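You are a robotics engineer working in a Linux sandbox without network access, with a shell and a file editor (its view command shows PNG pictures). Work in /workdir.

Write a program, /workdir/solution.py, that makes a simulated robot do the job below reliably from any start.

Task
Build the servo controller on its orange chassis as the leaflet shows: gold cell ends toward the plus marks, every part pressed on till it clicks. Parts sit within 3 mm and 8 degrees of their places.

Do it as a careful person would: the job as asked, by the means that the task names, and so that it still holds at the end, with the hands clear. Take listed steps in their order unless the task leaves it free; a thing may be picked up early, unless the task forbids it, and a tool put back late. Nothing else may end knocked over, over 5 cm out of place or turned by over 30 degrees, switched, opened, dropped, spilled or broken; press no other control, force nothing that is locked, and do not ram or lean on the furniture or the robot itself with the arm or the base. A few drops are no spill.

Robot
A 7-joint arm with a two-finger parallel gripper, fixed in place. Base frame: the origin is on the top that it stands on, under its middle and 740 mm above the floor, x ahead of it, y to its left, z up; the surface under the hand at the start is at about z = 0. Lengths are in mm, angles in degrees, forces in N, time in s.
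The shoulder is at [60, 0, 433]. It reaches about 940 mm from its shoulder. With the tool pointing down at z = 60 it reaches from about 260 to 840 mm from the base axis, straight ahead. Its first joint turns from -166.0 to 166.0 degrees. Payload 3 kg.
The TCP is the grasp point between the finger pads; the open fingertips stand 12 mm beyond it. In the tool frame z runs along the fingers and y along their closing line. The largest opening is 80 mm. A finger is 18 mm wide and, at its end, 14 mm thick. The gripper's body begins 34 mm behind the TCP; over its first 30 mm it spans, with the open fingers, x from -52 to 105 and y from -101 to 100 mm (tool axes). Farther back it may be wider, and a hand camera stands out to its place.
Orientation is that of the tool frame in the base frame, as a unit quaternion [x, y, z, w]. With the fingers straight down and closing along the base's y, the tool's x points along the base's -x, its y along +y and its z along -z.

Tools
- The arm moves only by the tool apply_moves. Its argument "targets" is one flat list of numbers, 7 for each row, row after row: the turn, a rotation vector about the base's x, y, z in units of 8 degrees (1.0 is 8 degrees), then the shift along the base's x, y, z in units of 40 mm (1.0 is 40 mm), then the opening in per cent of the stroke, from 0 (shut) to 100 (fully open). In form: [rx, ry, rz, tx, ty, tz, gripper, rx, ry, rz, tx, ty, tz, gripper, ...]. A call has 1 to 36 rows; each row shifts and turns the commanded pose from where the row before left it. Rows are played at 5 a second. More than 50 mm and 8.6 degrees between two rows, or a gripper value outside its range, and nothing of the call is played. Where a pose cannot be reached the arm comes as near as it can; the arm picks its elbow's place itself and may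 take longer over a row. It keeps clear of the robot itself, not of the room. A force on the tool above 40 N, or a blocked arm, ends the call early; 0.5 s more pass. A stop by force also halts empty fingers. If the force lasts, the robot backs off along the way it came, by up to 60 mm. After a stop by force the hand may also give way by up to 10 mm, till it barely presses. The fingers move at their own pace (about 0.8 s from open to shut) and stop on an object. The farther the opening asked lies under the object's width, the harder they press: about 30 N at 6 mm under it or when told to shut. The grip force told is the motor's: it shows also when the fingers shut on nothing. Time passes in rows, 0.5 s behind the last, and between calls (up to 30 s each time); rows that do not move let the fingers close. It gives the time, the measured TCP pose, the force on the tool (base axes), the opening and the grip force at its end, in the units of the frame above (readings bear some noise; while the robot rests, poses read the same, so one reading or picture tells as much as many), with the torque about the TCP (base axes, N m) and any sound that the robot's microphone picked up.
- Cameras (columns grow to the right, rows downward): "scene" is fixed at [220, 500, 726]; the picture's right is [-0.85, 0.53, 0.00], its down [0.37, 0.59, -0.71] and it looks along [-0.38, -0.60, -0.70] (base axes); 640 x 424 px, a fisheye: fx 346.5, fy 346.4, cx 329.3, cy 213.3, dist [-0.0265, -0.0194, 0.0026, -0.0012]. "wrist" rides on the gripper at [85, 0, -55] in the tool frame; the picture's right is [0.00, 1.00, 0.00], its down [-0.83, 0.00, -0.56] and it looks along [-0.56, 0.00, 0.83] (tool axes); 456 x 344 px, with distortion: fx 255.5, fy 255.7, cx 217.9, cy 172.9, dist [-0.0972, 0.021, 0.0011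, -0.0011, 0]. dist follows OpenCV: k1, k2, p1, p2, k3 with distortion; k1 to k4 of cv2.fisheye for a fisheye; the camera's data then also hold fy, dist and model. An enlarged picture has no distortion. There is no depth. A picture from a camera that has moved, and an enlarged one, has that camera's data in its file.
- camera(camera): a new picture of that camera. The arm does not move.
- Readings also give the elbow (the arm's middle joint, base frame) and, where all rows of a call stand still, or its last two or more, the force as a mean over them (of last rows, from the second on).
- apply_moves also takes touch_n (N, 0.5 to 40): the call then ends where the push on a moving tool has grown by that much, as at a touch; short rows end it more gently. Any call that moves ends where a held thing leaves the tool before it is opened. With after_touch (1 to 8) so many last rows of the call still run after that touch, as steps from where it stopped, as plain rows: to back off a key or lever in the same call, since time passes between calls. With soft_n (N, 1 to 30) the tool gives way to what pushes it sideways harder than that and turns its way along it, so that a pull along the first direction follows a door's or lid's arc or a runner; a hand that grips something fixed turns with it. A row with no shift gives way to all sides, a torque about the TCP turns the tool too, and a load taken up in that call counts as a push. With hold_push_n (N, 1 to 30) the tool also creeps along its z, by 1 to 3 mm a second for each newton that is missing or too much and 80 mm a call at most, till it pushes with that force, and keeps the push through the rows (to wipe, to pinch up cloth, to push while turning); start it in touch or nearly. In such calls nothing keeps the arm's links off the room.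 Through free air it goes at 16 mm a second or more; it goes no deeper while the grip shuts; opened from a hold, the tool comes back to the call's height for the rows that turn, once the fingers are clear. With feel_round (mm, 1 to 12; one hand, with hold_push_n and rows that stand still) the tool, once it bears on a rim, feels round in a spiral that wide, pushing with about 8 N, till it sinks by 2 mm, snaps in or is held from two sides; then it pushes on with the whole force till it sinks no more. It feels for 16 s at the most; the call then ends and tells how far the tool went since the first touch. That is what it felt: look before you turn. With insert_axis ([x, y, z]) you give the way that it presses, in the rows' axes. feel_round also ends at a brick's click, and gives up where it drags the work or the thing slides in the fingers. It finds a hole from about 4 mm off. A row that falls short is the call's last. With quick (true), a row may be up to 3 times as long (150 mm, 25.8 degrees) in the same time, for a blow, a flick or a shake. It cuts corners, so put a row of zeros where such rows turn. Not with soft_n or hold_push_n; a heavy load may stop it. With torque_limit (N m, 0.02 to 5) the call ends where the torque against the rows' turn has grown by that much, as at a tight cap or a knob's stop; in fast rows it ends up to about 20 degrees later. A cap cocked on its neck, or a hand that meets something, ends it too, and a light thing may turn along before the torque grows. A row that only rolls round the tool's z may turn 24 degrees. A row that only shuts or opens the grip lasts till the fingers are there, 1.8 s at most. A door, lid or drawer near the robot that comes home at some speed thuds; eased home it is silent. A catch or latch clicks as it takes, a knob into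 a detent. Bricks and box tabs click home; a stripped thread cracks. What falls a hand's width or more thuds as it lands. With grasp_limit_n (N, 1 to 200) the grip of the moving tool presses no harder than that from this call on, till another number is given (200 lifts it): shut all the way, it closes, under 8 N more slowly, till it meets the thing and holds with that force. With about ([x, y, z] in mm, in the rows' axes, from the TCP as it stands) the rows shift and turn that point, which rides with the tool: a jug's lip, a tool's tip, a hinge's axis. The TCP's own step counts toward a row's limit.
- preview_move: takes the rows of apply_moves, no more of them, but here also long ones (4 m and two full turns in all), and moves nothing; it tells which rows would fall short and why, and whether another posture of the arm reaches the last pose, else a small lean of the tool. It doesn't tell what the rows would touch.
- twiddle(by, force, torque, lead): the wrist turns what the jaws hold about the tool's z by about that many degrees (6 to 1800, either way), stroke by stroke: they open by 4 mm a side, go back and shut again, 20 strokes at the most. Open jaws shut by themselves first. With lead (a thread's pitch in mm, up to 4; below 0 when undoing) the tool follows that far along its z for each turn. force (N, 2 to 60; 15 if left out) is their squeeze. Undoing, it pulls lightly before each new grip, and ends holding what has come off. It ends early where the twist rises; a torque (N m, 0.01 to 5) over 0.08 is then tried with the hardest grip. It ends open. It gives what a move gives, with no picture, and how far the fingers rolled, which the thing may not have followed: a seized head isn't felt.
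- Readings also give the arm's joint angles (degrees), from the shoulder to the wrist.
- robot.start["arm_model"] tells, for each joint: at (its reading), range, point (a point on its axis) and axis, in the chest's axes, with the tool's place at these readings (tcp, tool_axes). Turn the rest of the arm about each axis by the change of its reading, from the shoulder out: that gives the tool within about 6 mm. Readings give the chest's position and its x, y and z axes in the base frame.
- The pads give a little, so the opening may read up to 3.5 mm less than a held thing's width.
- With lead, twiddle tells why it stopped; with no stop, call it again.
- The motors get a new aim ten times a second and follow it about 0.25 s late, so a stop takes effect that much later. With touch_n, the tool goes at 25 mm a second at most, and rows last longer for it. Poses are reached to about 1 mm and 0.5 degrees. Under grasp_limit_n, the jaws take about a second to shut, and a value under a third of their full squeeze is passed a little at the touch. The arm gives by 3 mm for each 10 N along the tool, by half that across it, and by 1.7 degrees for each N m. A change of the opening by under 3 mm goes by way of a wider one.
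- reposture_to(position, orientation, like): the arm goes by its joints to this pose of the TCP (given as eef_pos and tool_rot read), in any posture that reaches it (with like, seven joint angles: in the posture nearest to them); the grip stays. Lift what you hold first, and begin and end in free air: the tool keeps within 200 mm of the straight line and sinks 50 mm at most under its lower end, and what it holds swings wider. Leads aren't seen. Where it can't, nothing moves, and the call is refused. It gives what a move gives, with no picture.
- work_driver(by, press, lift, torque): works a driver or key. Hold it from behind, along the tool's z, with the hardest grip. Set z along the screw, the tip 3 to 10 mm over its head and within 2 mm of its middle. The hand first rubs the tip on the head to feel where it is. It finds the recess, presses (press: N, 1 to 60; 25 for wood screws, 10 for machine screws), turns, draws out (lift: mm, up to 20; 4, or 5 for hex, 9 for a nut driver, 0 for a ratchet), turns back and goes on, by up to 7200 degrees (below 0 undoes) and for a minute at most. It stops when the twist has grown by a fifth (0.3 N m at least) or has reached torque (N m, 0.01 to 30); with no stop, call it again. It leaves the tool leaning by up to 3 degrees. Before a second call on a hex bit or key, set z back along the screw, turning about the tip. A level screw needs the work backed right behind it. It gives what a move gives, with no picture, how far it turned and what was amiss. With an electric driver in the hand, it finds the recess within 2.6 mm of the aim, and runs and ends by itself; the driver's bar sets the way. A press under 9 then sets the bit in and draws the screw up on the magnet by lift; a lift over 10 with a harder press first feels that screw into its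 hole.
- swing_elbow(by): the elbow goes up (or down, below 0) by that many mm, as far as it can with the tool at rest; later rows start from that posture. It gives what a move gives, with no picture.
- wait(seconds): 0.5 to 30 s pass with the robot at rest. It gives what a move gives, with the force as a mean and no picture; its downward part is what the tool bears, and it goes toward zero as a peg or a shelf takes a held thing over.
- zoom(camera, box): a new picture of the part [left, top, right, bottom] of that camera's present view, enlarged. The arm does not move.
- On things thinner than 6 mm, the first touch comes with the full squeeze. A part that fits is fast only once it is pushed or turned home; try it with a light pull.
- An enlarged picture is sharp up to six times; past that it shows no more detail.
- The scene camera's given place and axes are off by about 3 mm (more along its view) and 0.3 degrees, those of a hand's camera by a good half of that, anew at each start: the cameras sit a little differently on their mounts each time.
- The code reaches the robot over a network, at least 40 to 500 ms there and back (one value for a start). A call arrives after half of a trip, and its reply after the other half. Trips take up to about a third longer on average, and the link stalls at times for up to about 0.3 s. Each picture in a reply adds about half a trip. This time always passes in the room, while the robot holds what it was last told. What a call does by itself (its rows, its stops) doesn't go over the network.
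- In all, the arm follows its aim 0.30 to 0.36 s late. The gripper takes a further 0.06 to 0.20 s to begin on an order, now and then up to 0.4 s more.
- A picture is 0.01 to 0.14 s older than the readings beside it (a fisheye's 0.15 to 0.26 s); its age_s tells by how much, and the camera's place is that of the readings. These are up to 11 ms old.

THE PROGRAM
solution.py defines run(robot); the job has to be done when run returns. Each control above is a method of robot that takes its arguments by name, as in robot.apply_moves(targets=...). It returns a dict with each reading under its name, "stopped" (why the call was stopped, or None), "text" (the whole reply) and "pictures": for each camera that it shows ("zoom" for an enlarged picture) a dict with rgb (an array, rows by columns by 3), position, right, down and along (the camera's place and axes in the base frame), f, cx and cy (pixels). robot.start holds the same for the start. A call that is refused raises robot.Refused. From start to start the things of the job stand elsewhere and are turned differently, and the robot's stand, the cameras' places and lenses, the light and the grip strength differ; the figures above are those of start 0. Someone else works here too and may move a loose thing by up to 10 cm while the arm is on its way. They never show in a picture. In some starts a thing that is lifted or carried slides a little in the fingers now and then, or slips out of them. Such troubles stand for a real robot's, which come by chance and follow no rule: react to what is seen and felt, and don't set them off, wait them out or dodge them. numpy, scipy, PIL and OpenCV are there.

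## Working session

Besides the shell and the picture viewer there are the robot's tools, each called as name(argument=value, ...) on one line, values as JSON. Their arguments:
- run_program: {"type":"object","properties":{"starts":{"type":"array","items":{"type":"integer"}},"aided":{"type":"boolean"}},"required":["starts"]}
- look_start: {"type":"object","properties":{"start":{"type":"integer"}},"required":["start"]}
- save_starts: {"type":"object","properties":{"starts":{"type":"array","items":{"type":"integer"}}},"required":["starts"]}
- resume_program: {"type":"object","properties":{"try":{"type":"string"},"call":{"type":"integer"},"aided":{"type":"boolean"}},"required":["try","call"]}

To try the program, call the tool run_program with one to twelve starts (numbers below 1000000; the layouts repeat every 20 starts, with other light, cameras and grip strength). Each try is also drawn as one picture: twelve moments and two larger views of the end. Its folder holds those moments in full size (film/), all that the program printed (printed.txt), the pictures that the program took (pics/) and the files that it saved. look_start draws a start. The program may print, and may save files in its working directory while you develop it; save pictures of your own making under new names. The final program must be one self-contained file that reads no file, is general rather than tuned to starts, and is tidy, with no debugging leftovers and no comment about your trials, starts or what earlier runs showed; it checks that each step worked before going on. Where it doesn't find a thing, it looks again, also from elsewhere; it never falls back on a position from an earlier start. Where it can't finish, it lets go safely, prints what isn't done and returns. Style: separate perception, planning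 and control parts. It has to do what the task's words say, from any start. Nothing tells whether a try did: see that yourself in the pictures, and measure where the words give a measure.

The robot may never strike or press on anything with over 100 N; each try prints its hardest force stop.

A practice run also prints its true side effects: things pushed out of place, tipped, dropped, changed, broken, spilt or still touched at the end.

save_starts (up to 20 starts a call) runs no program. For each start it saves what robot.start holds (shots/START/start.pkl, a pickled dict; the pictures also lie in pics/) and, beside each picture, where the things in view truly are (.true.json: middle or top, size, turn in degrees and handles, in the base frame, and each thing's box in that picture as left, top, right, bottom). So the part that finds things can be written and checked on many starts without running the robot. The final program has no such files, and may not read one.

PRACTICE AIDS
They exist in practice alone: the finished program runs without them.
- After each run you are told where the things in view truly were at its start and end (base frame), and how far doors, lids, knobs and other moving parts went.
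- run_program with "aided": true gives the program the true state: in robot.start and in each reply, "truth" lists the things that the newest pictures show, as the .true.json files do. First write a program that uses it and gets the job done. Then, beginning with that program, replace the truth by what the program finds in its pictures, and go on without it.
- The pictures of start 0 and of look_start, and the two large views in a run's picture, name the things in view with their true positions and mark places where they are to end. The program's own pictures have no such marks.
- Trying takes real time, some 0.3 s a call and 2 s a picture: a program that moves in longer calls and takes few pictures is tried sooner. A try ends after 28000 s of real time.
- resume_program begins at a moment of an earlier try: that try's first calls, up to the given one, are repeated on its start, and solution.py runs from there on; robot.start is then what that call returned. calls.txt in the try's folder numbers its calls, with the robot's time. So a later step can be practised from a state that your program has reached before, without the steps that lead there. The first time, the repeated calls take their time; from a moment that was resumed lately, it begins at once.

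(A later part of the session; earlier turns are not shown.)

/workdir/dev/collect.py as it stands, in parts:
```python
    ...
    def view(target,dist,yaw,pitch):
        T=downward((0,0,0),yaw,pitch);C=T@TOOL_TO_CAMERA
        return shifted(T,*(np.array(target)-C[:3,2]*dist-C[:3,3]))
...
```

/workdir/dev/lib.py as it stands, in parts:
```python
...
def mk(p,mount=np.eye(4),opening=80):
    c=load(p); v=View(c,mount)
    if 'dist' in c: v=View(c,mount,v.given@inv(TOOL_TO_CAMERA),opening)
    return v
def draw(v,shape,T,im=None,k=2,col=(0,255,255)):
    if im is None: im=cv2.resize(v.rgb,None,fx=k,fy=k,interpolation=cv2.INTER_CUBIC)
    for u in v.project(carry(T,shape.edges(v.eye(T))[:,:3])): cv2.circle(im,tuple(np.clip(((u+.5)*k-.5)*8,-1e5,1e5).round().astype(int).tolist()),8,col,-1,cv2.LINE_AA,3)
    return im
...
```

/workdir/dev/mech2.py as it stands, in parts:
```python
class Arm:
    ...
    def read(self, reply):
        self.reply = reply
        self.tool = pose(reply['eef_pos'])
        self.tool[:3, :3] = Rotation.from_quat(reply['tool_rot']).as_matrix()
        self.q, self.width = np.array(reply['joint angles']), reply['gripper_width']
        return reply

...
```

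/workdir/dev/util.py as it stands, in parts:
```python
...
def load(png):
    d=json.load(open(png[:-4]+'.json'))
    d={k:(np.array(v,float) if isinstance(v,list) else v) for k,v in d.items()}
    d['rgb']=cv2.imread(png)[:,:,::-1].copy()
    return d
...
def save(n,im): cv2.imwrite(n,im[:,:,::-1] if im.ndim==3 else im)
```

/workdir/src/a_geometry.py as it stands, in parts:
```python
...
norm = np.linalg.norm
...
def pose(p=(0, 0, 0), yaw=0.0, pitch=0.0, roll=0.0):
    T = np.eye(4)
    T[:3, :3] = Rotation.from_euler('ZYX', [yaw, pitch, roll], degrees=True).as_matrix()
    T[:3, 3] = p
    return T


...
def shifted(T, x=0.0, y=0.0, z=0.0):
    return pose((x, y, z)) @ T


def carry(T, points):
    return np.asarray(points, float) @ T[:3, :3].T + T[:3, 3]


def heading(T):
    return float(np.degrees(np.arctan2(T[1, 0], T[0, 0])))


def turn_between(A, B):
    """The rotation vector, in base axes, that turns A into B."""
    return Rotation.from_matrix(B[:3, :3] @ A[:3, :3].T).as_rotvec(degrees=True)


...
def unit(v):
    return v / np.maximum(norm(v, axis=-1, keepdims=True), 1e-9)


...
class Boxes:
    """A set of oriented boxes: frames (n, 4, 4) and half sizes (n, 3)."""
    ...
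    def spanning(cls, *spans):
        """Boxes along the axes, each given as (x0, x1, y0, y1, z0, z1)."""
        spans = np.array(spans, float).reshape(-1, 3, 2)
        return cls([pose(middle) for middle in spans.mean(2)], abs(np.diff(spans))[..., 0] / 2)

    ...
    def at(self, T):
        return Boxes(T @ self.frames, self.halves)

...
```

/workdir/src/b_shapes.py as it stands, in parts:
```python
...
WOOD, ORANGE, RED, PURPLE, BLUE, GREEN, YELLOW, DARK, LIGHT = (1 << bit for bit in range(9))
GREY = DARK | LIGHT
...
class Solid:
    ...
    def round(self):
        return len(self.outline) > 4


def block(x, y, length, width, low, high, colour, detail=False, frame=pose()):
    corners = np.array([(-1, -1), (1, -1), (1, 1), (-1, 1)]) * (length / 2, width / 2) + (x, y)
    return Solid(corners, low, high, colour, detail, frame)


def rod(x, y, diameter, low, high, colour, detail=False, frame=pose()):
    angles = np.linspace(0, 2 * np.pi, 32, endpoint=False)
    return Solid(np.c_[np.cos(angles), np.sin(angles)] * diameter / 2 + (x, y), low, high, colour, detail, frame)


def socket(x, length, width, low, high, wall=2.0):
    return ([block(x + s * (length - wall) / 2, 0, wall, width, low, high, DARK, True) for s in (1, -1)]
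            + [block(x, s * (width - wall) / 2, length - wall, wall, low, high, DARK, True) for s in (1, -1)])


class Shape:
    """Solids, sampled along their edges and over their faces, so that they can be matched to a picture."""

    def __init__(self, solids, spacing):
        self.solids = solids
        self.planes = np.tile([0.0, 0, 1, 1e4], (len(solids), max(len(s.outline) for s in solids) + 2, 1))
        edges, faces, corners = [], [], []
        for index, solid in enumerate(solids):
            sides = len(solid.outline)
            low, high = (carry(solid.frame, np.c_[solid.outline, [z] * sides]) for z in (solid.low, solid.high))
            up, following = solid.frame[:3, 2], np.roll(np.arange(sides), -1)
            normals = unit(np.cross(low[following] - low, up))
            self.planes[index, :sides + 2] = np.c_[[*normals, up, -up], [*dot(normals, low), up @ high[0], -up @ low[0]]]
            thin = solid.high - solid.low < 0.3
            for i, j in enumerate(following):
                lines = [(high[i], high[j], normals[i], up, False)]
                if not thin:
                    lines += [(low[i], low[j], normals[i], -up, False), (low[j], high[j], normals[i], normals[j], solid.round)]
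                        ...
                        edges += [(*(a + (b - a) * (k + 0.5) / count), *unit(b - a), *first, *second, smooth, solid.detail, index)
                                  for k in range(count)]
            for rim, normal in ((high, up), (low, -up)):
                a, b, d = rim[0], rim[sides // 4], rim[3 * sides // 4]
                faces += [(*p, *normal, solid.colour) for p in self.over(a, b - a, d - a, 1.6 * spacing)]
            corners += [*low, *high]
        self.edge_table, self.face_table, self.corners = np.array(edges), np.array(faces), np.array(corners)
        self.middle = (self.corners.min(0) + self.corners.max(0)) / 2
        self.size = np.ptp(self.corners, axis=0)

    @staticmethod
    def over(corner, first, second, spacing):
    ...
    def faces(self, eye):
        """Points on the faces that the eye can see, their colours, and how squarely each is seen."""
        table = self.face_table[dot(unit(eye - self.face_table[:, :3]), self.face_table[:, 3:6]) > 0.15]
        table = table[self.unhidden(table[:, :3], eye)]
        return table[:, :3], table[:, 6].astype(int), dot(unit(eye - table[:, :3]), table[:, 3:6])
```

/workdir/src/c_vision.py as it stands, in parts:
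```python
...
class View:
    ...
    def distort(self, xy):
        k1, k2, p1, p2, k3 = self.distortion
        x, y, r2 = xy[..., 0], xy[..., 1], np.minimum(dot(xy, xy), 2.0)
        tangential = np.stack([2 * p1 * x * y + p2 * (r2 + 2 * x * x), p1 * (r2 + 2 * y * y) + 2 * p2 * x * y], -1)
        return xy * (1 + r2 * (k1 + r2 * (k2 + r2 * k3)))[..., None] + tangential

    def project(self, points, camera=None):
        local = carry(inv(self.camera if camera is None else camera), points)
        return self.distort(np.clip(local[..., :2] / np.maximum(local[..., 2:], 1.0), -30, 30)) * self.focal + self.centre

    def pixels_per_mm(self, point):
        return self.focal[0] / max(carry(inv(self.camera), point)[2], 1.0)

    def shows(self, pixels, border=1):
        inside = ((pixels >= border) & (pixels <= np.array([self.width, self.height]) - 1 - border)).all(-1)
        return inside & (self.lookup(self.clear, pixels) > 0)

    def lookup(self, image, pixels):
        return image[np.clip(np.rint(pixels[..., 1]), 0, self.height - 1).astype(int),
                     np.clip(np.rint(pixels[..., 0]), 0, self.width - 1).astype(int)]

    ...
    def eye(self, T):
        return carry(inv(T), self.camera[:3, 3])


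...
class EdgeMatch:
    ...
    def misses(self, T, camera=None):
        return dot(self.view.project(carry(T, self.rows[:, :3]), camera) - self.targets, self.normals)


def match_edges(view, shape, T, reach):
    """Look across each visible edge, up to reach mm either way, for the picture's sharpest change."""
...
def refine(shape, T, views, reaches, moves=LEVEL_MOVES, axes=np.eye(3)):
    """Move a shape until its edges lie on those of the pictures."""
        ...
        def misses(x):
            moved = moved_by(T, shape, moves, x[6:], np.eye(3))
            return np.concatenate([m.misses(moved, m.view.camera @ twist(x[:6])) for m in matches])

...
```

View /workdir/dev/m.png

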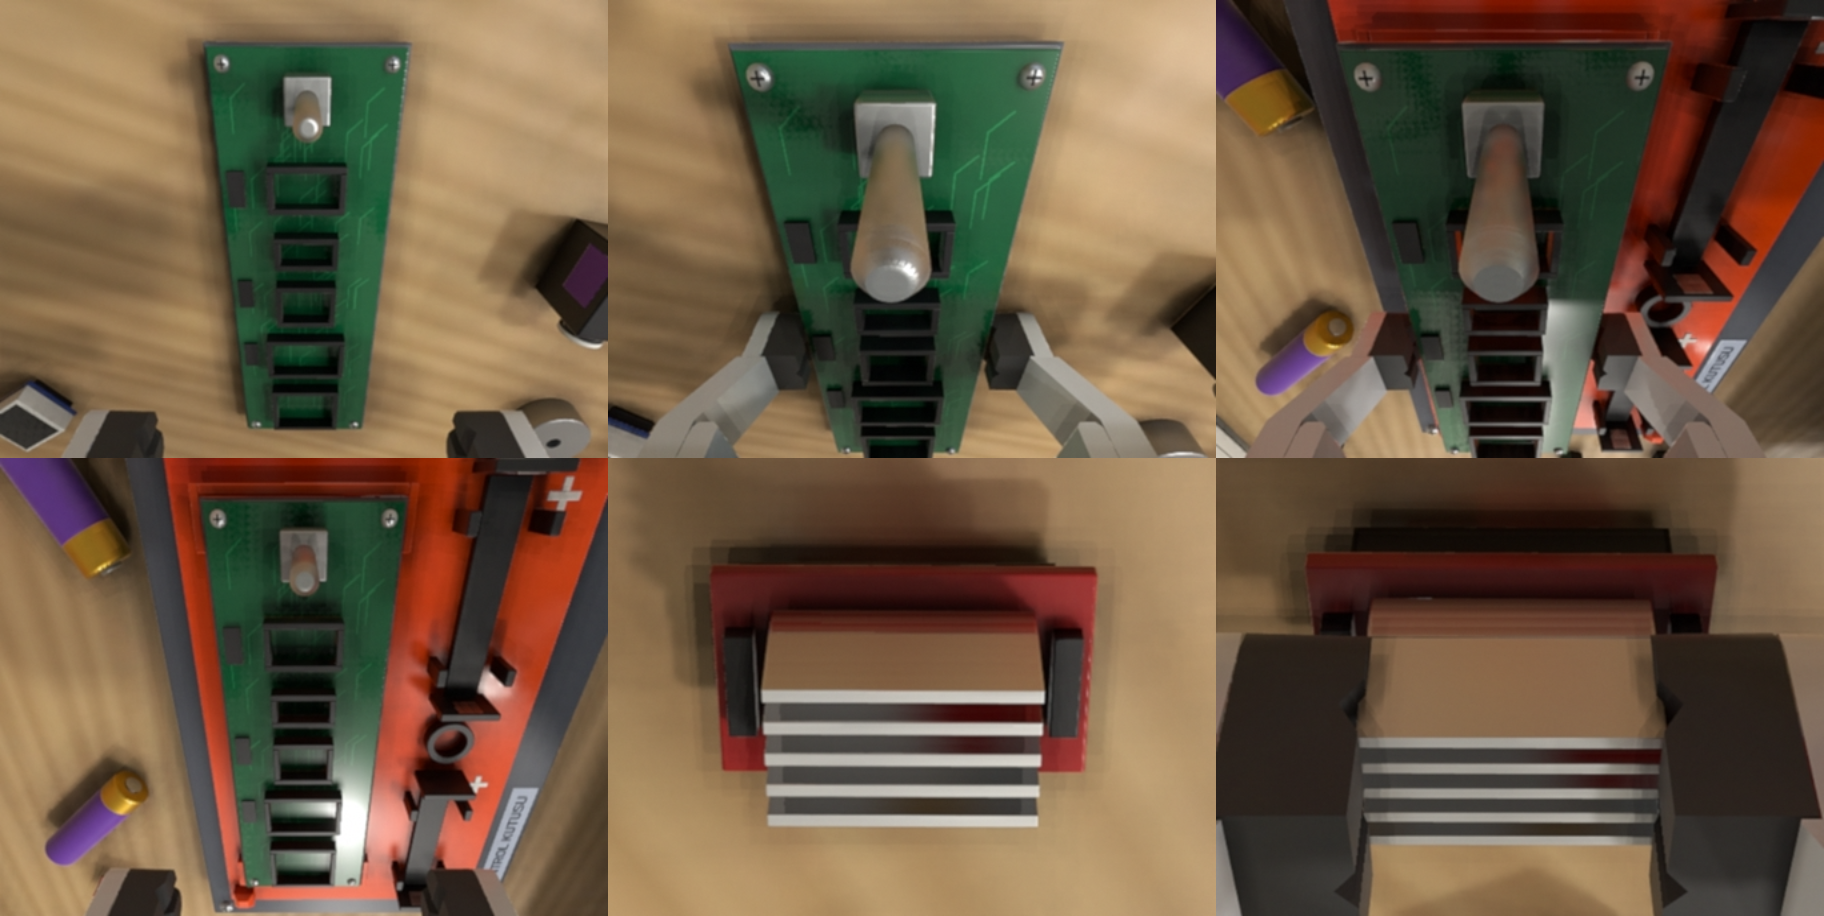

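```bash
cd /workdir; cat > src/b_kit.py <<'E'


PLATE_TOP, BOARD_TOP, HOOD_TOP, FOOT = 23.0, 9.0, 40.0, 6.0
BOARD_Y, SHAFT_X = 24.0, 67.0
HOLDER_X, HOLDER_Y, HOLDER_TOP, CELL_BED = 52.0, -32.0, 39.5, 26.5
PLUS_X, PLUS_Y = 26.0, -50.0
SOCKETS = {'display module': (-60, 25, 29), 'driver module': (-29, 20, 31), 'relay': (-3, 17.7, 21.8),
           'fuse': (19, 12.4, 21.8), 'terminal block': (41.3, 15.3, 24.3)}
ALONG_X = pose((0, 0, 9), pitch=90)


def holder(x):
    return ([block(x + s * 34.8, HOLDER_Y, 2.4, 20, PLATE_TOP, HOLDER_TOP, DARK, True) for s in (1, -1)]
            + [block(x + s * 22, HOLDER_Y + t * 11.1, 5.5, 2.5, PLATE_TOP, 36.4, DARK, True) for s in (1, -1) for t in (1, -1)]
            + [block(x, HOLDER_Y, 67, 12, PLATE_TOP, CELL_BED, DARK)])


CHASSIS = Shape(ORANGE, 360, 5, [
    block(0, -4, 236, 152, 0, 20, GREY), block(0, 0, 204, 124, 20, PLATE_TOP, ORANGE), *holder(-HOLDER_X), *holder(HOLDER_X),
    rod(0, HOLDER_Y, 17.5, PLATE_TOP, 28.3, DARK | ORANGE, True)])
BOARD = Shape(GREEN, 360, 4, [
    block(0, 0, 159.6, 55.6, 0, 8, GREY), block(0, 0, 158.8, 54.8, 8, BOARD_TOP, GREEN),
    block(SHAFT_X, 0, 12, 12, BOARD_TOP, 18, GREY), rod(SHAFT_X, 0, 6, 18, 51, GREY | WOOD | GREEN, True),
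    *[wall for x, length, width in SOCKETS.values() for wall in socket(x, length, width, BOARD_TOP, 14)]])
DISPLAY = Shape(DARK, 180, 2, [
    block(0, 0, 20, 24, 0, FOOT, DARK), block(0, 0, 26, 29.6, FOOT, 7.6, BLUE | DARK, True),
    block(0, 0, 25, 27.8, 7.6, 16.4, GREY | WOOD), block(0, 0, 22, 24, 16.6, 16.7, DARK)])
DRIVER = Shape(RED, 180, 2, [
    block(0, 0, 15, 26, 0, FOOT, DARK), block(0, 0, 20, 31.8, FOOT, 7.6, RED),
    *[block(0, s * 13.6, 10, 2.6, 7.6, 9.8, DARK, True) for s in (1, -1)], block(0, 0, 13.4, 22, 7.6, 20.8, GREY | WOOD)])
RELAY = Shape(BLUE, 180, 1.5, [block(0, 0, 13, 17, 0, FOOT, DARK), block(0, 0, 15, 19, FOOT, 21, BLUE)])
FUSE = Shape(YELLOW, 180, 1.5, [block(0, 0, 7.5, 17, 0, FOOT, DARK), block(0, 0, 9, 19.8, FOOT, 19, YELLOW)])
TERMINAL = Shape(GREEN, 180, 1.5, [
    block(0, 0, 10.6, 19.6, 0, FOOT, DARK), block(0, 0, 12.8, 21.8, FOOT, 19, GREEN),
    *[rod(0, y, 3.6, 19.2, 19.4, GREY | GREEN, True) for y in (-7.5, -2.5, 2.5, 7.5)]])
BUZZER = Shape(DARK, 0, 1.5, [
    rod(0, 0, 11.5, 0, FOOT, DARK), rod(0, 0, 15.9, FOOT, 17.8, DARK), rod(0, 0, 3, 18, 18.1, GREY, True)])
KNOB = Shape(DARK, 0, 1.5, [rod(0, 0, 17.9, 0, 15.6, DARK), rod(0, 0, 13.2, 16.7, 16.8, LIGHT | WOOD)])
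CELL = Shape(PURPLE, 360, 2, [
    rod(0, 0, 18, -31.8, 20.6, PURPLE, frame=ALONG_X), rod(0, 0, 18, 20.6, 31.6, YELLOW | ORANGE, frame=ALONG_X)])
HOOD = Shape(ORANGE, 360, 5, [
    block(0, 0, 204, 124, 0, HOOD_TOP, ORANGE), block(0, -4, 53, 14, HOOD_TOP, 58, ORANGE, True),
    block(-13, 25, 130, 38, HOOD_TOP, 40.1, ORANGE | RED | WOOD | GREY), block(0, -41.8, 76, 12.6, HOOD_TOP, 40.1, GREY),
    rod(SHAFT_X, BOARD_Y, 9.2, HOOD_TOP, 40.1, DARK | RED | ORANGE, True)])

# The leaflet's frame lies in the middle of its front edge; the sheet leans back from there.
LEAFLET_WIDTH = 420.0
LEAFLET = Boxes.spanning((-212, 212, 0, 95, 0, 298)).at(pose(roll=-27))


@dataclass(eq=False)
class Part:
    """A part of the kit. It is held with the fingertips at tip, closing along its y axis turned by across."""
    name: str
    shape: Shape
    seat: np.ndarray
    tip: tuple
    width: float
    across: float = 0.0
    drop: float = 0.0
    place: np.ndarray = None
    fitted: bool = False


def kit():
    """The parts in the leaflet's order. One with a drop is let go that far above its seat, as no finger fits beside it."""
    def module(name, shape, tip, width):
        return Part(name, shape, pose((SOCKETS[name][0], BOARD_Y, PLATE_TOP + BOARD_TOP)), (0, 0, tip), width)

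    return [Part('main board', BOARD, pose((0, BOARD_Y, PLATE_TOP)), (0, 0, 2), 56),
            module('display module', DISPLAY, 9, 28), module('driver module', DRIVER, 11, 22),
            module('relay', RELAY, 8, 19), module('fuse', FUSE, 8, 20), module('terminal block', TERMINAL, 8, 22),
            Part('buzzer', BUZZER, pose((0, HOLDER_Y, PLATE_TOP)), (0, 0, 12.5), 16, 90, 4.5),
            Part('first cell', CELL, pose((-HOLDER_X, HOLDER_Y, CELL_BED)), (0, 0, 7.5), 65, 90, 6.5),
            Part('second cell', CELL, pose((HOLDER_X, HOLDER_Y, CELL_BED)), (0, 0, 7.5), 65, 90, 6.5),
            Part('hood', HOOD, pose((0, 0, PLATE_TOP)), (0, -4, 42.5), 14),
            Part('knob', KNOB, pose((SHAFT_X, BOARD_Y, 65)), (0, 0, 4), 18)]
E
python - <<'E'
s=open('/workdir/src/b_shapes.py').read()
s=s.replace('''    """Solids, sampled along their edges and over their faces, so that they can be matched to a picture."""

    def __init__(self, solids, spacing):
        self.solids = solids
''','''    """Solids, sampled along their edges and over their faces, so that they can be matched to a picture.

    The colour gives the shape away; it looks the same after a turn by its period, or after any if that is 0.
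    """

    def __init__(self, colour, period, spacing, solids):
        self.colour, self.period, self.solids = colour, period, solids
        self.boxes = sum((solid.box() for solid in solids), Boxes())
''')
s=s.replace('''        return len(self.outline) > 4
''','''        return len(self.outline) > 4

    def box(self):
        (x0, y0), (x1, y1) = self.outline.min(0), self.outline.max(0)
        return Boxes.spanning((x0, x1, y0, y1, self.low, self.high)).at(self.frame)
''')
s=s.replace('''        self.size = np.ptp(self.corners, axis=0)
''','''        self.size = np.ptp(self.corners, axis=0)
        self.bounds = Boxes([pose(self.middle)], [self.size / 2])
''')
open('/workdir/src/b_shapes.py','w').write(s)
s=open('/workdir/src/c_vision.py').read()
s=s.replace('''    def pixels_per_mm(self''','''    def on_level(self, pixels, z):
        """Where the rays of these pixels meet the level z."""
        xy = seen = (np.asarray(pixels, float) - self.centre) / self.focal
        for _ in range(8):
            xy = xy + seen - self.distort(xy)
        rays = np.concatenate([xy, np.ones_like(xy[..., :1])], -1) @ self.camera[:3, :3].T
        return self.camera[:3, 3] + rays * (z - self.camera[2, 3]) / np.minimum(rays[..., 2:], -0.05)

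    def pixels_per_mm(self''')
open('/workdir/src/c_vision.py','w').write(s)
E
cat > src/c_search.py <<'E'


# ======================================================================================
# Perception: finding things
# ======================================================================================

def blobs(view, shape):
    """The places where the picture has a patch of the shape's colour that is about as large as the shape."""
    patches = ((view.classes & shape.colour) > 0) & (view.clear > 0)
    joint = max(int(min(shape.size) * view.focal[0] / view.camera[2, 3] / 2), 1) if shape is DRIVER else 1
    patches = cv2.morphologyEx(patches.astype(np.uint8), cv2.MORPH_CLOSE, np.ones((joint, joint)))
    _, _, stats, centres = cv2.connectedComponentsWithStats(patches)
    spots = view.on_level(centres[1:], shape.middle[2])
    areas = stats[1:, cv2.CC_STAT_AREA] / np.array([view.pixels_per_mm(spot) ** 2 for spot in spots])
    shares = areas / np.prod(np.sort(shape.size)[1:])
    return spots[(shares > 0.1) & (shares < 4) & (stats[1:, cv2.CC_STAT_AREA] >= 5)]


def colour_match(view, shape, T, shifts=np.zeros((1, 3)), most=1000):
    """For each shift of T, from 0 to 1: the faces have their colours, and the shape's own colour ends at its outline."""
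    points, colours, squareness = shape.faces(view.eye(T))
    weights, agreement = np.zeros(len(shifts)), np.zeros(len(shifts))
    for colour in np.unique(colours):
        group = np.nonzero(colours == colour)[0]
        weight = np.sqrt(squareness[group].sum())
        group = group[::len(group) // most + 1]
        pixels = view.project(carry(T, points[group]) + shifts[:, None])
        shown = view.shows(pixels) * squareness[group] * weight / squareness[group].sum()
        weights += shown.sum(1)
        agreement += (shown * ((view.lookup(view.classes, pixels) & colour) > 0)).sum(1)
    centre = carry(T, shape.middle)
    around = outline(view, shape, T, 2 + 0.04 * shape.size.max() * view.pixels_per_mm(centre))
    around = around + (view.project(centre + shifts) - view.project(centre))[:, None]
    spill = ((view.lookup(view.classes, around) & shape.colour) > 0) & view.shows(around)
    return agreement / np.maximum(weights, 1e-6) * (1 - 0.6 * spill.sum(1) / np.maximum(view.shows(around).sum(1), 1)) \
        * np.clip(2 * view.shows(view.project(carry(T, points[::len(points) // 30 + 1]) + shifts[:, None])).mean(1), 0, 1)


def outline(view, shape, T, gap):
    """Pixels all round the shape's picture, gap pixels outside it."""
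    hull = cv2.convexHull(view.project(carry(T, shape.corners)).astype(np.float32))[:, 0]
    sides = np.roll(hull, -1, 0) - hull
    ends = np.cumsum(norm(sides, axis=1))
    along = (np.arange(40) + 0.5) / 40 * ends[-1]
    side = np.searchsorted(ends, along)
    way = unit(sides[side])
    return hull[side] + sides[side] - way * (ends[side] - along)[:, None] + gap * way @ [[0, -1], [1, 0]]


def edge_match(view, shape, T):
    """The share of the shape's edges that the picture shows in their place."""
    match = match_edges(view, shape, T, 1.5)
    tolerance = max(0.45 * view.pixels_per_mm(carry(T, shape.middle)), 0.8)
    return float((np.minimum(2 * match.weights, 1) * np.exp(-(match.misses(T) / tolerance) ** 4)).sum() / max(len(match.rows), 20))


def likeness(view, shape, T):
    """From 0 to 1, how well the picture shows the shape at T."""
    return float(np.sqrt(colour_match(view, shape, T)[0] * edge_match(view, shape, T)))


def locate(view, shape, spot, rests=(pose(),)):
    """The likeness and the pose of the shape's best fit near a spot, resting in one of the given ways."""
    size = shape.size.max()
    grid = np.linspace(-0.3, 0.3, 13) * size
    shifts = np.array([(x, y, 0) for x in grid for y in grid])
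    guesses = []
    for rest in rests:
        period = shape.period if rest[2, 2] > 0.9 else 360 if abs(rest[2, 2]) < 0.9 else shape.period
        for yaw in np.arange(0, max(period, 1), 10):
            T = pose(yaw=yaw) @ rest
            T = shifted(T, *(spot - carry(T, shape.middle))[:2])
            scores = colour_match(view, shape, T, shifts, 50)
            guesses.append((scores.max(), shifted(T, *shifts[scores.argmax()])))
    guesses.sort(key=lambda guess: -guess[0])
    tried, best = [], (0.0, None)
    for score, T in guesses:
        if len(tried) == 4 or score < max(0.7 * guesses[0][0], 0.25):
            break
        if all(norm(turn_between(T, other)) > 25 for other in tried):
            tried.append(T)
            T = refine(shape, T, [view], [r for r in (14, 10, 7, 5) if r < 0.1 * size] + [3.5, 2.5, 2, 1.5, 1, 0.6])
            best = max(best, (likeness(view, shape, T), T), key=lambda fit: fit[0])
    return best
E
cat > dev/t3.py <<'E'
from lib import *
SH={'main board':BOARD,'display module':DISPLAY,'driver module':DRIVER,'relay':RELAY,'fuse':FUSE,'terminal block':TERMINAL,'buzzer':BUZZER,'knob':KNOB,'lithium cell':CELL,'controller hood':HOOD}
for r in sys.argv[2:]:
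    things=json.load(open(r+'/things.json'))
    print(r)
    for p in sorted(glob.glob(r+'/d*_'+sys.argv[1]+'.png')):
        v=mk(p); t0=time.time()
        mid=v.on_level(v.centre*0+[v.width/2,v.height/2],10)
        t=min(things,key=lambda t:norm(np.array(t['centre'][:2])-mid[:2]))
        out=[]
        for n,S in SH.items():
            if S.size.max()>100 and sys.argv[1]=='far': continue
            best=(0,None)
            for spot in blobs(v,S):
                if norm(spot-mid)<15+S.size.max()/3:
                    f=locate(v,S,spot)
                    if f[0]>best[0]: best=f
            if best[1] is not None or n==t['name']:
                T=best[1]
                s=f"{n[:6]}:{best[0]:.2f}"
                if n==t['name']:
                    s='*'+s
                    if T is not None:
                        per=S.period or 1e-9
                        s+=f"(c{colour_match(v,S,T)[0]:.2f} d{norm(T[:2,3]-t['centre'][:2]):.1f} a{(heading(T)-t['yaw']+per/2)%per-per/2:.0f})"
                if best[0]>.35 or n==t['name']: out.append((best[0],s))
        print(' ',p[-12:-8],t['name'][:10],'|',' '.join(s for _,s in sorted(out,reverse=True)),f'{time.time()-t0:.1f}s')
E
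cd dev; python t3.py far ../runs/011_start0 ../runs/011_start7 ../runs/011_start15
```

```text
../runs/011_start0
  d001 driver mod | *driver:0.69(c0.94 d0.8 a-3) buzzer:0.52 knob:0.45 displa:0.38 0.8s
  d002 fuse | *fuse:0.75(c0.77 d0.7 a-0) 0.5s
  d003 lithium ce | *lithiu:0.95(c1.00 d0.8 a-0) 1.0s
  d005 lithium ce | *lithiu:0.90(c1.00 d0.8 a0) knob:0.37 0.6s
  d006 cell rest |  0.0s
  d007 buzzer | *buzzer:0.91(c1.00 d1.2 a-0) 0.5s
  d009 knob | *knob:0.98(c1.00 d1.1 a-0) 0.5s
  d011 display mo | *displa:0.86(c0.95 d0.7 a-0) buzzer:0.43 0.7s
  d012 relay | *relay:0.91(c0.86 d0.7 a0) 1.0s
  d013 terminal b | *termin:0.90(c1.00 d1.0 a0) knob:0.41 0.5s
  d014 joint serv | displa:0.52 buzzer:0.48 0.6s
  d016 index pin | displa:0.52 driver:0.41 1.0s
  d017 thumb nut | fuse:0.49 0.3s
  d018 index pin | displa:0.48 driver:0.40 0.9s
  d019 joint serv | displa:0.48 buzzer:0.40 0.6s
../runs/011_start7
  d001 lithium ce | *lithiu:0.82(c0.92 d0.8 a-0) 0.6s
  d002 knob | *knob:0.88(c0.88 d0.2 a0) 0.5s
  d004 lithium ce | *lithiu:0.90(c0.98 d1.9 a0) 1.1s
  d005 cell rest | lithiu:0.88 displa:0.42 1.0s
  d008 display mo | *displa:0.85(c1.00 d0.7 a-0) buzzer:0.59 knob:0.35 1.1s
  d009 driver mod | *driver:0.94(c1.00 d0.5 a-1) buzzer:0.45 knob:0.44 displa:0.39 1.1s
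  d010 relay | *relay:0.89(c0.88 d0.5 a-1) 0.5s
  d011 fuse | *fuse:0.85(c0.84 d0.8 a1) 0.3s
  d012 terminal b | *termin:0.92(c1.00 d0.6 a0) knob:0.47 0.4s
  d013 buzzer | *buzzer:0.84(c0.96 d0.7 a-0) displa:0.39 0.5s
  d015 joint serv | displa:0.58 buzzer:0.49 1.0s
  d016 index pin | buzzer:0.57 knob:0.46 displa:0.43 1.1s
  d017 joint serv | buzzer:0.54 displa:0.52 1.2s
../runs/011_start15
  d001 display mo | *displa:0.72(c0.85 d0.8 a0) buzzer:0.53 knob:0.37 0.8s
  d002 relay | *relay:0.89(c0.93 d1.4 a2) knob:0.37 0.5s
  d003 terminal b | *termin:0.95(c0.96 d1.7 a1) knob:0.42 0.6s
  d004 buzzer | *buzzer:0.94(c0.95 d0.6 a-0) knob:0.41 0.7s
  d006 fuse | *fuse:0.88(c0.95 d2.0 a-0) 0.3s
  d007 lithium ce | *lithiu:0.83(c0.89 d1.6 a-0) 0.7s
  d009 lithium ce | *lithiu:0.79(c1.00 d1.6 a0) buzzer:0.37 0.9s
  d010 knob | *knob:0.88(c0.86 d1.9 a0) 0.6s
  d011 cell rest | lithiu:0.77 0.5s
  d013 driver mod | *driver:0.78(c0.68 d1.9 a0) displa:0.47 knob:0.35 0.9s
  d014 joint serv | displa:0.54 buzzer:0.45 1.0s
  d015 joint serv | displa:0.54 0.5s
  d017 index pin | displa:0.48 buzzer:0.39 driver:0.37 knob:0.37 1.0s
  d018 index pin | displa:0.47 buzzer:0.40 driver:0.37 1.0s
  d019 thumb nut | fuse:0.51 0.4s
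```

```bash
cd /workdir/dev; (python t3.py near ../runs/011_start7 ../runs/011_start18 ../runs/011_start9 > o1.txt &) ; cat > t4.py <<'E'
from lib import *
for r in sys.argv[1:]:
    things=json.load(open(r+'/things.json'))
    print(r,[(t['name'][:6],t['centre'][:2],t['yaw']) for t in things if t['name'] in('main board','controller hood','servo controller leaflet')])
    for p in sorted(glob.glob(r+'/d*_survey.png')):
        v=mk(p); t0=time.time(); out=[]
        for n,S in (('chassis',CHASSIS),('hood',HOOD),('board',BOARD)):
            for spot in blobs(v,S):
                s,T=locate(v,S,spot)
                if s>.3: out.append(f'{n} {s:.2f} {T[:2,3].round()} {heading(T):.0f};')
        print(' ',p[-15:-11],*out,f'{time.time()-t0:.1f}s')
E
python t4.py ../runs/011_start{0,7,15,18}; sleep 5; cat o1.txt
```

```text
../runs/011_start0 [('main b', [319.0, 287.0], -163.0), ('contro', [369.0, -402.0], 153.0), ('servo ', [586.0, -50.0], -90.0)]
  d000 chassis 0.81 [269. -50.] -90; chassis 0.41 [ 316. -408.] 64; hood 0.52 [270. -60.] 90; hood 0.89 [ 367. -403.] 153; board 0.42 [348. 296.] 17; 12.2s
  d004 chassis 0.73 [269. -49.] -90; chassis 0.34 [ 379. -416.] -27; hood 0.54 [268. -67.] 90; hood 0.76 [ 367. -402.] 153; board 0.53 [312. 295.] 1; 11.2s
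  d008 chassis 0.69 [269. -48.] -90; chassis 0.33 [ 381. -396.] -31; hood 0.49 [284. -41.] 90; hood 0.91 [ 367. -401.] 153; 9.7s
  d010 chassis 0.73 [269. -50.] -90; hood 0.54 [269. -57.] 90; board 0.66 [321. 280.] -163; 6.4s
  d015 chassis 0.76 [271. -50.] -90; chassis 0.43 [287. 619.] -90; hood 0.55 [223. -21.] -1; hood 0.51 [325. 600.] -158; board 0.78 [320. 284.] -163; 11.7s
../runs/011_start7 [('main b', [215.0, 298.0], 31.0), ('contro', [597.0, -267.0], 153.0), ('servo ', [591.0, 237.0], -45.0)]
  d000 chassis 0.84 [367.  14.] -45; chassis 0.31 [ 577. -281.] 153; hood 0.56 [362.  14.] -45; hood 0.47 [ 570. -315.] 154; board 0.81 [215. 297.] 31; 11.4s
  d003 chassis 0.82 [366.  15.] -45; chassis 0.37 [ 569. -208.] 63; hood 0.47 [367.   6.] -45; hood 0.68 [ 594. -266.] -27; 9.5s
  d006 chassis 0.76 [366.  15.] -45; chassis 0.41 [ 579. -266.] 153; hood 0.51 [433.  28.] -135; hood 0.85 [ 594. -265.] 153; 9.5s
  d007 chassis 0.44 [-104.  498.] 135; chassis 0.78 [367.  14.] -45; hood 0.46 [-73. 517.] -88; hood 0.57 [365.  17.] 135; board 0.60 [217. 294.] 29; 10.3s
  d014 chassis 0.79 [368.  15.] -45; chassis 0.39 [-79. 504.] -48; hood 0.65 [376.   5.] 135; hood 0.43 [-22. 510.] -81; board 0.81 [217. 296.] 31; 10.6s
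../runs/011_start15 [('main b', [370.0, 119.0], 67.0), ('contro', [360.0, -516.0], 20.0), ('servo ', [589.0, -159.0], -90.0)]
  d000 chassis 0.78 [ 269. -149.] -90; chassis 0.42 [247. 504.] 138; hood 0.53 [ 270. -152.] 90; hood 0.40 [229. 473.] 130; board 0.68 [373. 117.] 67; 10.5s
  d005 chassis 0.77 [ 269. -148.] -90; chassis 0.34 [ 411. -541.] -90; hood 0.53 [ 280. -147.] -90; hood 0.90 [ 361. -515.] 20; board 0.61 [373. 114.] -113; board 0.47 [ 709. -228.] -98; 12.3s
  d008 chassis 0.71 [ 271. -149.] -90; chassis 0.36 [ 330. -560.] 107; hood 0.45 [ 278. -154.] -71; hood 0.56 [ 348. -520.] 20; 8.2s
  d012 chassis 0.75 [ 269. -150.] -90; hood 0.63 [ 268. -162.] -90; hood 0.41 [342. 486.] -130; board 0.87 [369. 118.] 67; 7.1s
  d016 chassis 0.42 [292. 514.] 92; hood 0.50 [326. 497.] 7; board 0.81 [370. 117.] 67; 6.6s
../runs/011_start18 [('main b', [677.0, 233.0], -143.0), ('contro', [214.0, -286.0], -69.0), ('servo ', [592.0, -176.0], -133.0)]
  d000 chassis 0.80 [368.  55.] -135; hood 0.84 [ 215. -289.] -69; hood 0.56 [364.  52.] -135; board 0.54 [674. 227.] 37; board 0.54 [674. 227.] 37; 15.7s
  d006 chassis 0.70 [369.  54.] -135; chassis 0.39 [ 215. -286.] 111; hood 0.43 [376.  26.] 30; hood 0.85 [ 214. -288.] -69; board 0.49 [ 651. -238.] -141; 12.9s
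  d009 hood 0.83 [ 213. -288.] -69; 4.4s
  d010 chassis 0.77 [369.  55.] -135; hood 0.45 [375.  52.] -129; board 0.59 [703. 251.] -146; 6.2s
  d014 chassis 0.77 [370.  56.] -135; hood 0.61 [377.  44.] -135; 3.9s
../runs/011_start7
  019_ controller | *contro:0.57(c0.78 d0.9 a0) 1.4s
  021_ lithium ce | *lithiu:0.82(c1.00 d0.6 a-0) displa:0.39 1.5s
  023_ lithium ce | *lithiu:0.82(c0.87 d1.2 a-0) 0.6s
  025_ knob | *knob:0.94(c0.94 d1.4 a-0) buzzer:0.54 0.8s
  027_ display mo | *displa:0.82(c0.90 d0.4 a-0) buzzer:0.36 0.7s
  029_ fuse | *fuse:0.87(c0.82 d0.5 a-0) 0.2s
  031_ driver mod | *driver:0.90(c0.88 d0.6 a-1) buzzer:0.50 knob:0.48 0.8s
  033_ buzzer | *buzzer:0.96(c1.00 d0.4 a0) 0.7s
  035_ terminal b | *termin:0.93(c1.00 d0.9 a0) 0.4s
  037_ relay | *relay:0.85(c0.92 d0.3 a-0) 0.4s
  039_ main board | *main b:0.77(c0.91 d0.9 a0) termin:0.60 displa:0.44 buzzer:0.38 3.8s
../runs/011_start18
  016_ controller | *contro:0.83(c0.88 d2.2 a0) 1.3s
  018_ knob | *knob:0.93(c0.93 d1.7 a0) 0.6s
  020_ lithium ce | *lithiu:0.89(c1.00 d1.8 a-0) 0.6s
  022_ terminal b | *termin:0.97(c1.00 d2.1 a-0) 0.4s
  024_ lithium ce | *lithiu:0.79(c1.00 d0.6 a1) 1.1s
  026_ relay | *relay:0.90(c1.00 d0.9 a0) 0.4s
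  028_ buzzer | *buzzer:0.90(c0.91 d1.9 a0) knob:0.37 0.7s
  030_ fuse | *fuse:0.82(c0.83 d1.9 a-1) 0.5s
  032_ main board | *main b:0.54(c0.60 d3.4 a-1) termin:0.47 displa:0.45 buzzer:0.41 4.2s
  034_ display mo | *displa:0.76(c0.72 d0.8 a-0) knob:0.35 1.5s
  036_ driver mod | *driver:0.83(c0.86 d1.0 a-0) buzzer:0.48 knob:0.46 1.2s
../runs/011_start9
  016_ knob | *knob:0.90(c0.87 d1.3 a0) buzzer:0.52 displa:0.37 0.7s
  018_ controller | *contro:0.81(c0.81 d1.9 a1) 1.3s
  020_ lithium ce | *lithiu:0.95(c0.96 d1.5 a0) 0.6s
  022_ lithium ce | *lithiu:0.88(c0.87 d1.4 a0) 0.6s
  024_ relay | *relay:0.95(c0.98 d0.7 a1) 0.5s
  026_ terminal b | *termin:0.92(c0.96 d1.0 a0) 0.6s
  028_ main board | termin:0.52 *main b:0.49(c0.53 d4.6 a-0) buzzer:0.40 displa:0.36 3.6s
  030_ fuse | *fuse:0.91(c0.93 d0.2 a0) displa:0.49 0.6s
  032_ driver mod | *driver:0.90(c0.95 d1.1 a0) buzzer:0.43 knob:0.40 displa:0.37 1.0s
  034_ buzzer | *buzzer:0.92(c0.94 d0.6 a0) 0.6s
  036_ display mo | *displa:0.75(c0.82 d0.2 a-0) buzzer:0.55 knob:0.37 1.0s
```

```bash
cd /workdir/dev; cat >> lib.py <<'E'
def classim(v):
    im=np.zeros(v.classes.shape+(3,),np.uint8)+np.uint8([255,0,255])
    for b,c in ((WOOD,(170,130,80)),(LIGHT,(230,230,230)),(DARK,(20,20,20)),(RED,(200,0,0)),(ORANGE,(255,120,0)),(PURPLE,(120,0,200)),(BLUE,(0,60,255)),(GREEN,(0,180,0)),(YELLOW,(255,255,0))): im[(v.classes&b)>0]=c
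    return im
E
python - <<'E'
from lib import *
rows=[]
for r,n,S in ((9,'028_near',BOARD),(18,'032_near',BOARD),(7,'019_near',HOOD),(7,'003_survey',HOOD)):
    v=mk(f'../runs/011_start{r}/d{n}.png')
    f=max((locate(v,S,s) for s in blobs(v,S)),key=lambda f:f[0])
    rows.append(np.vstack([cv2.resize(draw(v,S,f[1]),(480,362),interpolation=cv2.INTER_AREA),cv2.resize(classim(v),(480,362))]))
save('m.png',np.hstack(rows))
E
```

```text
(no output)
```

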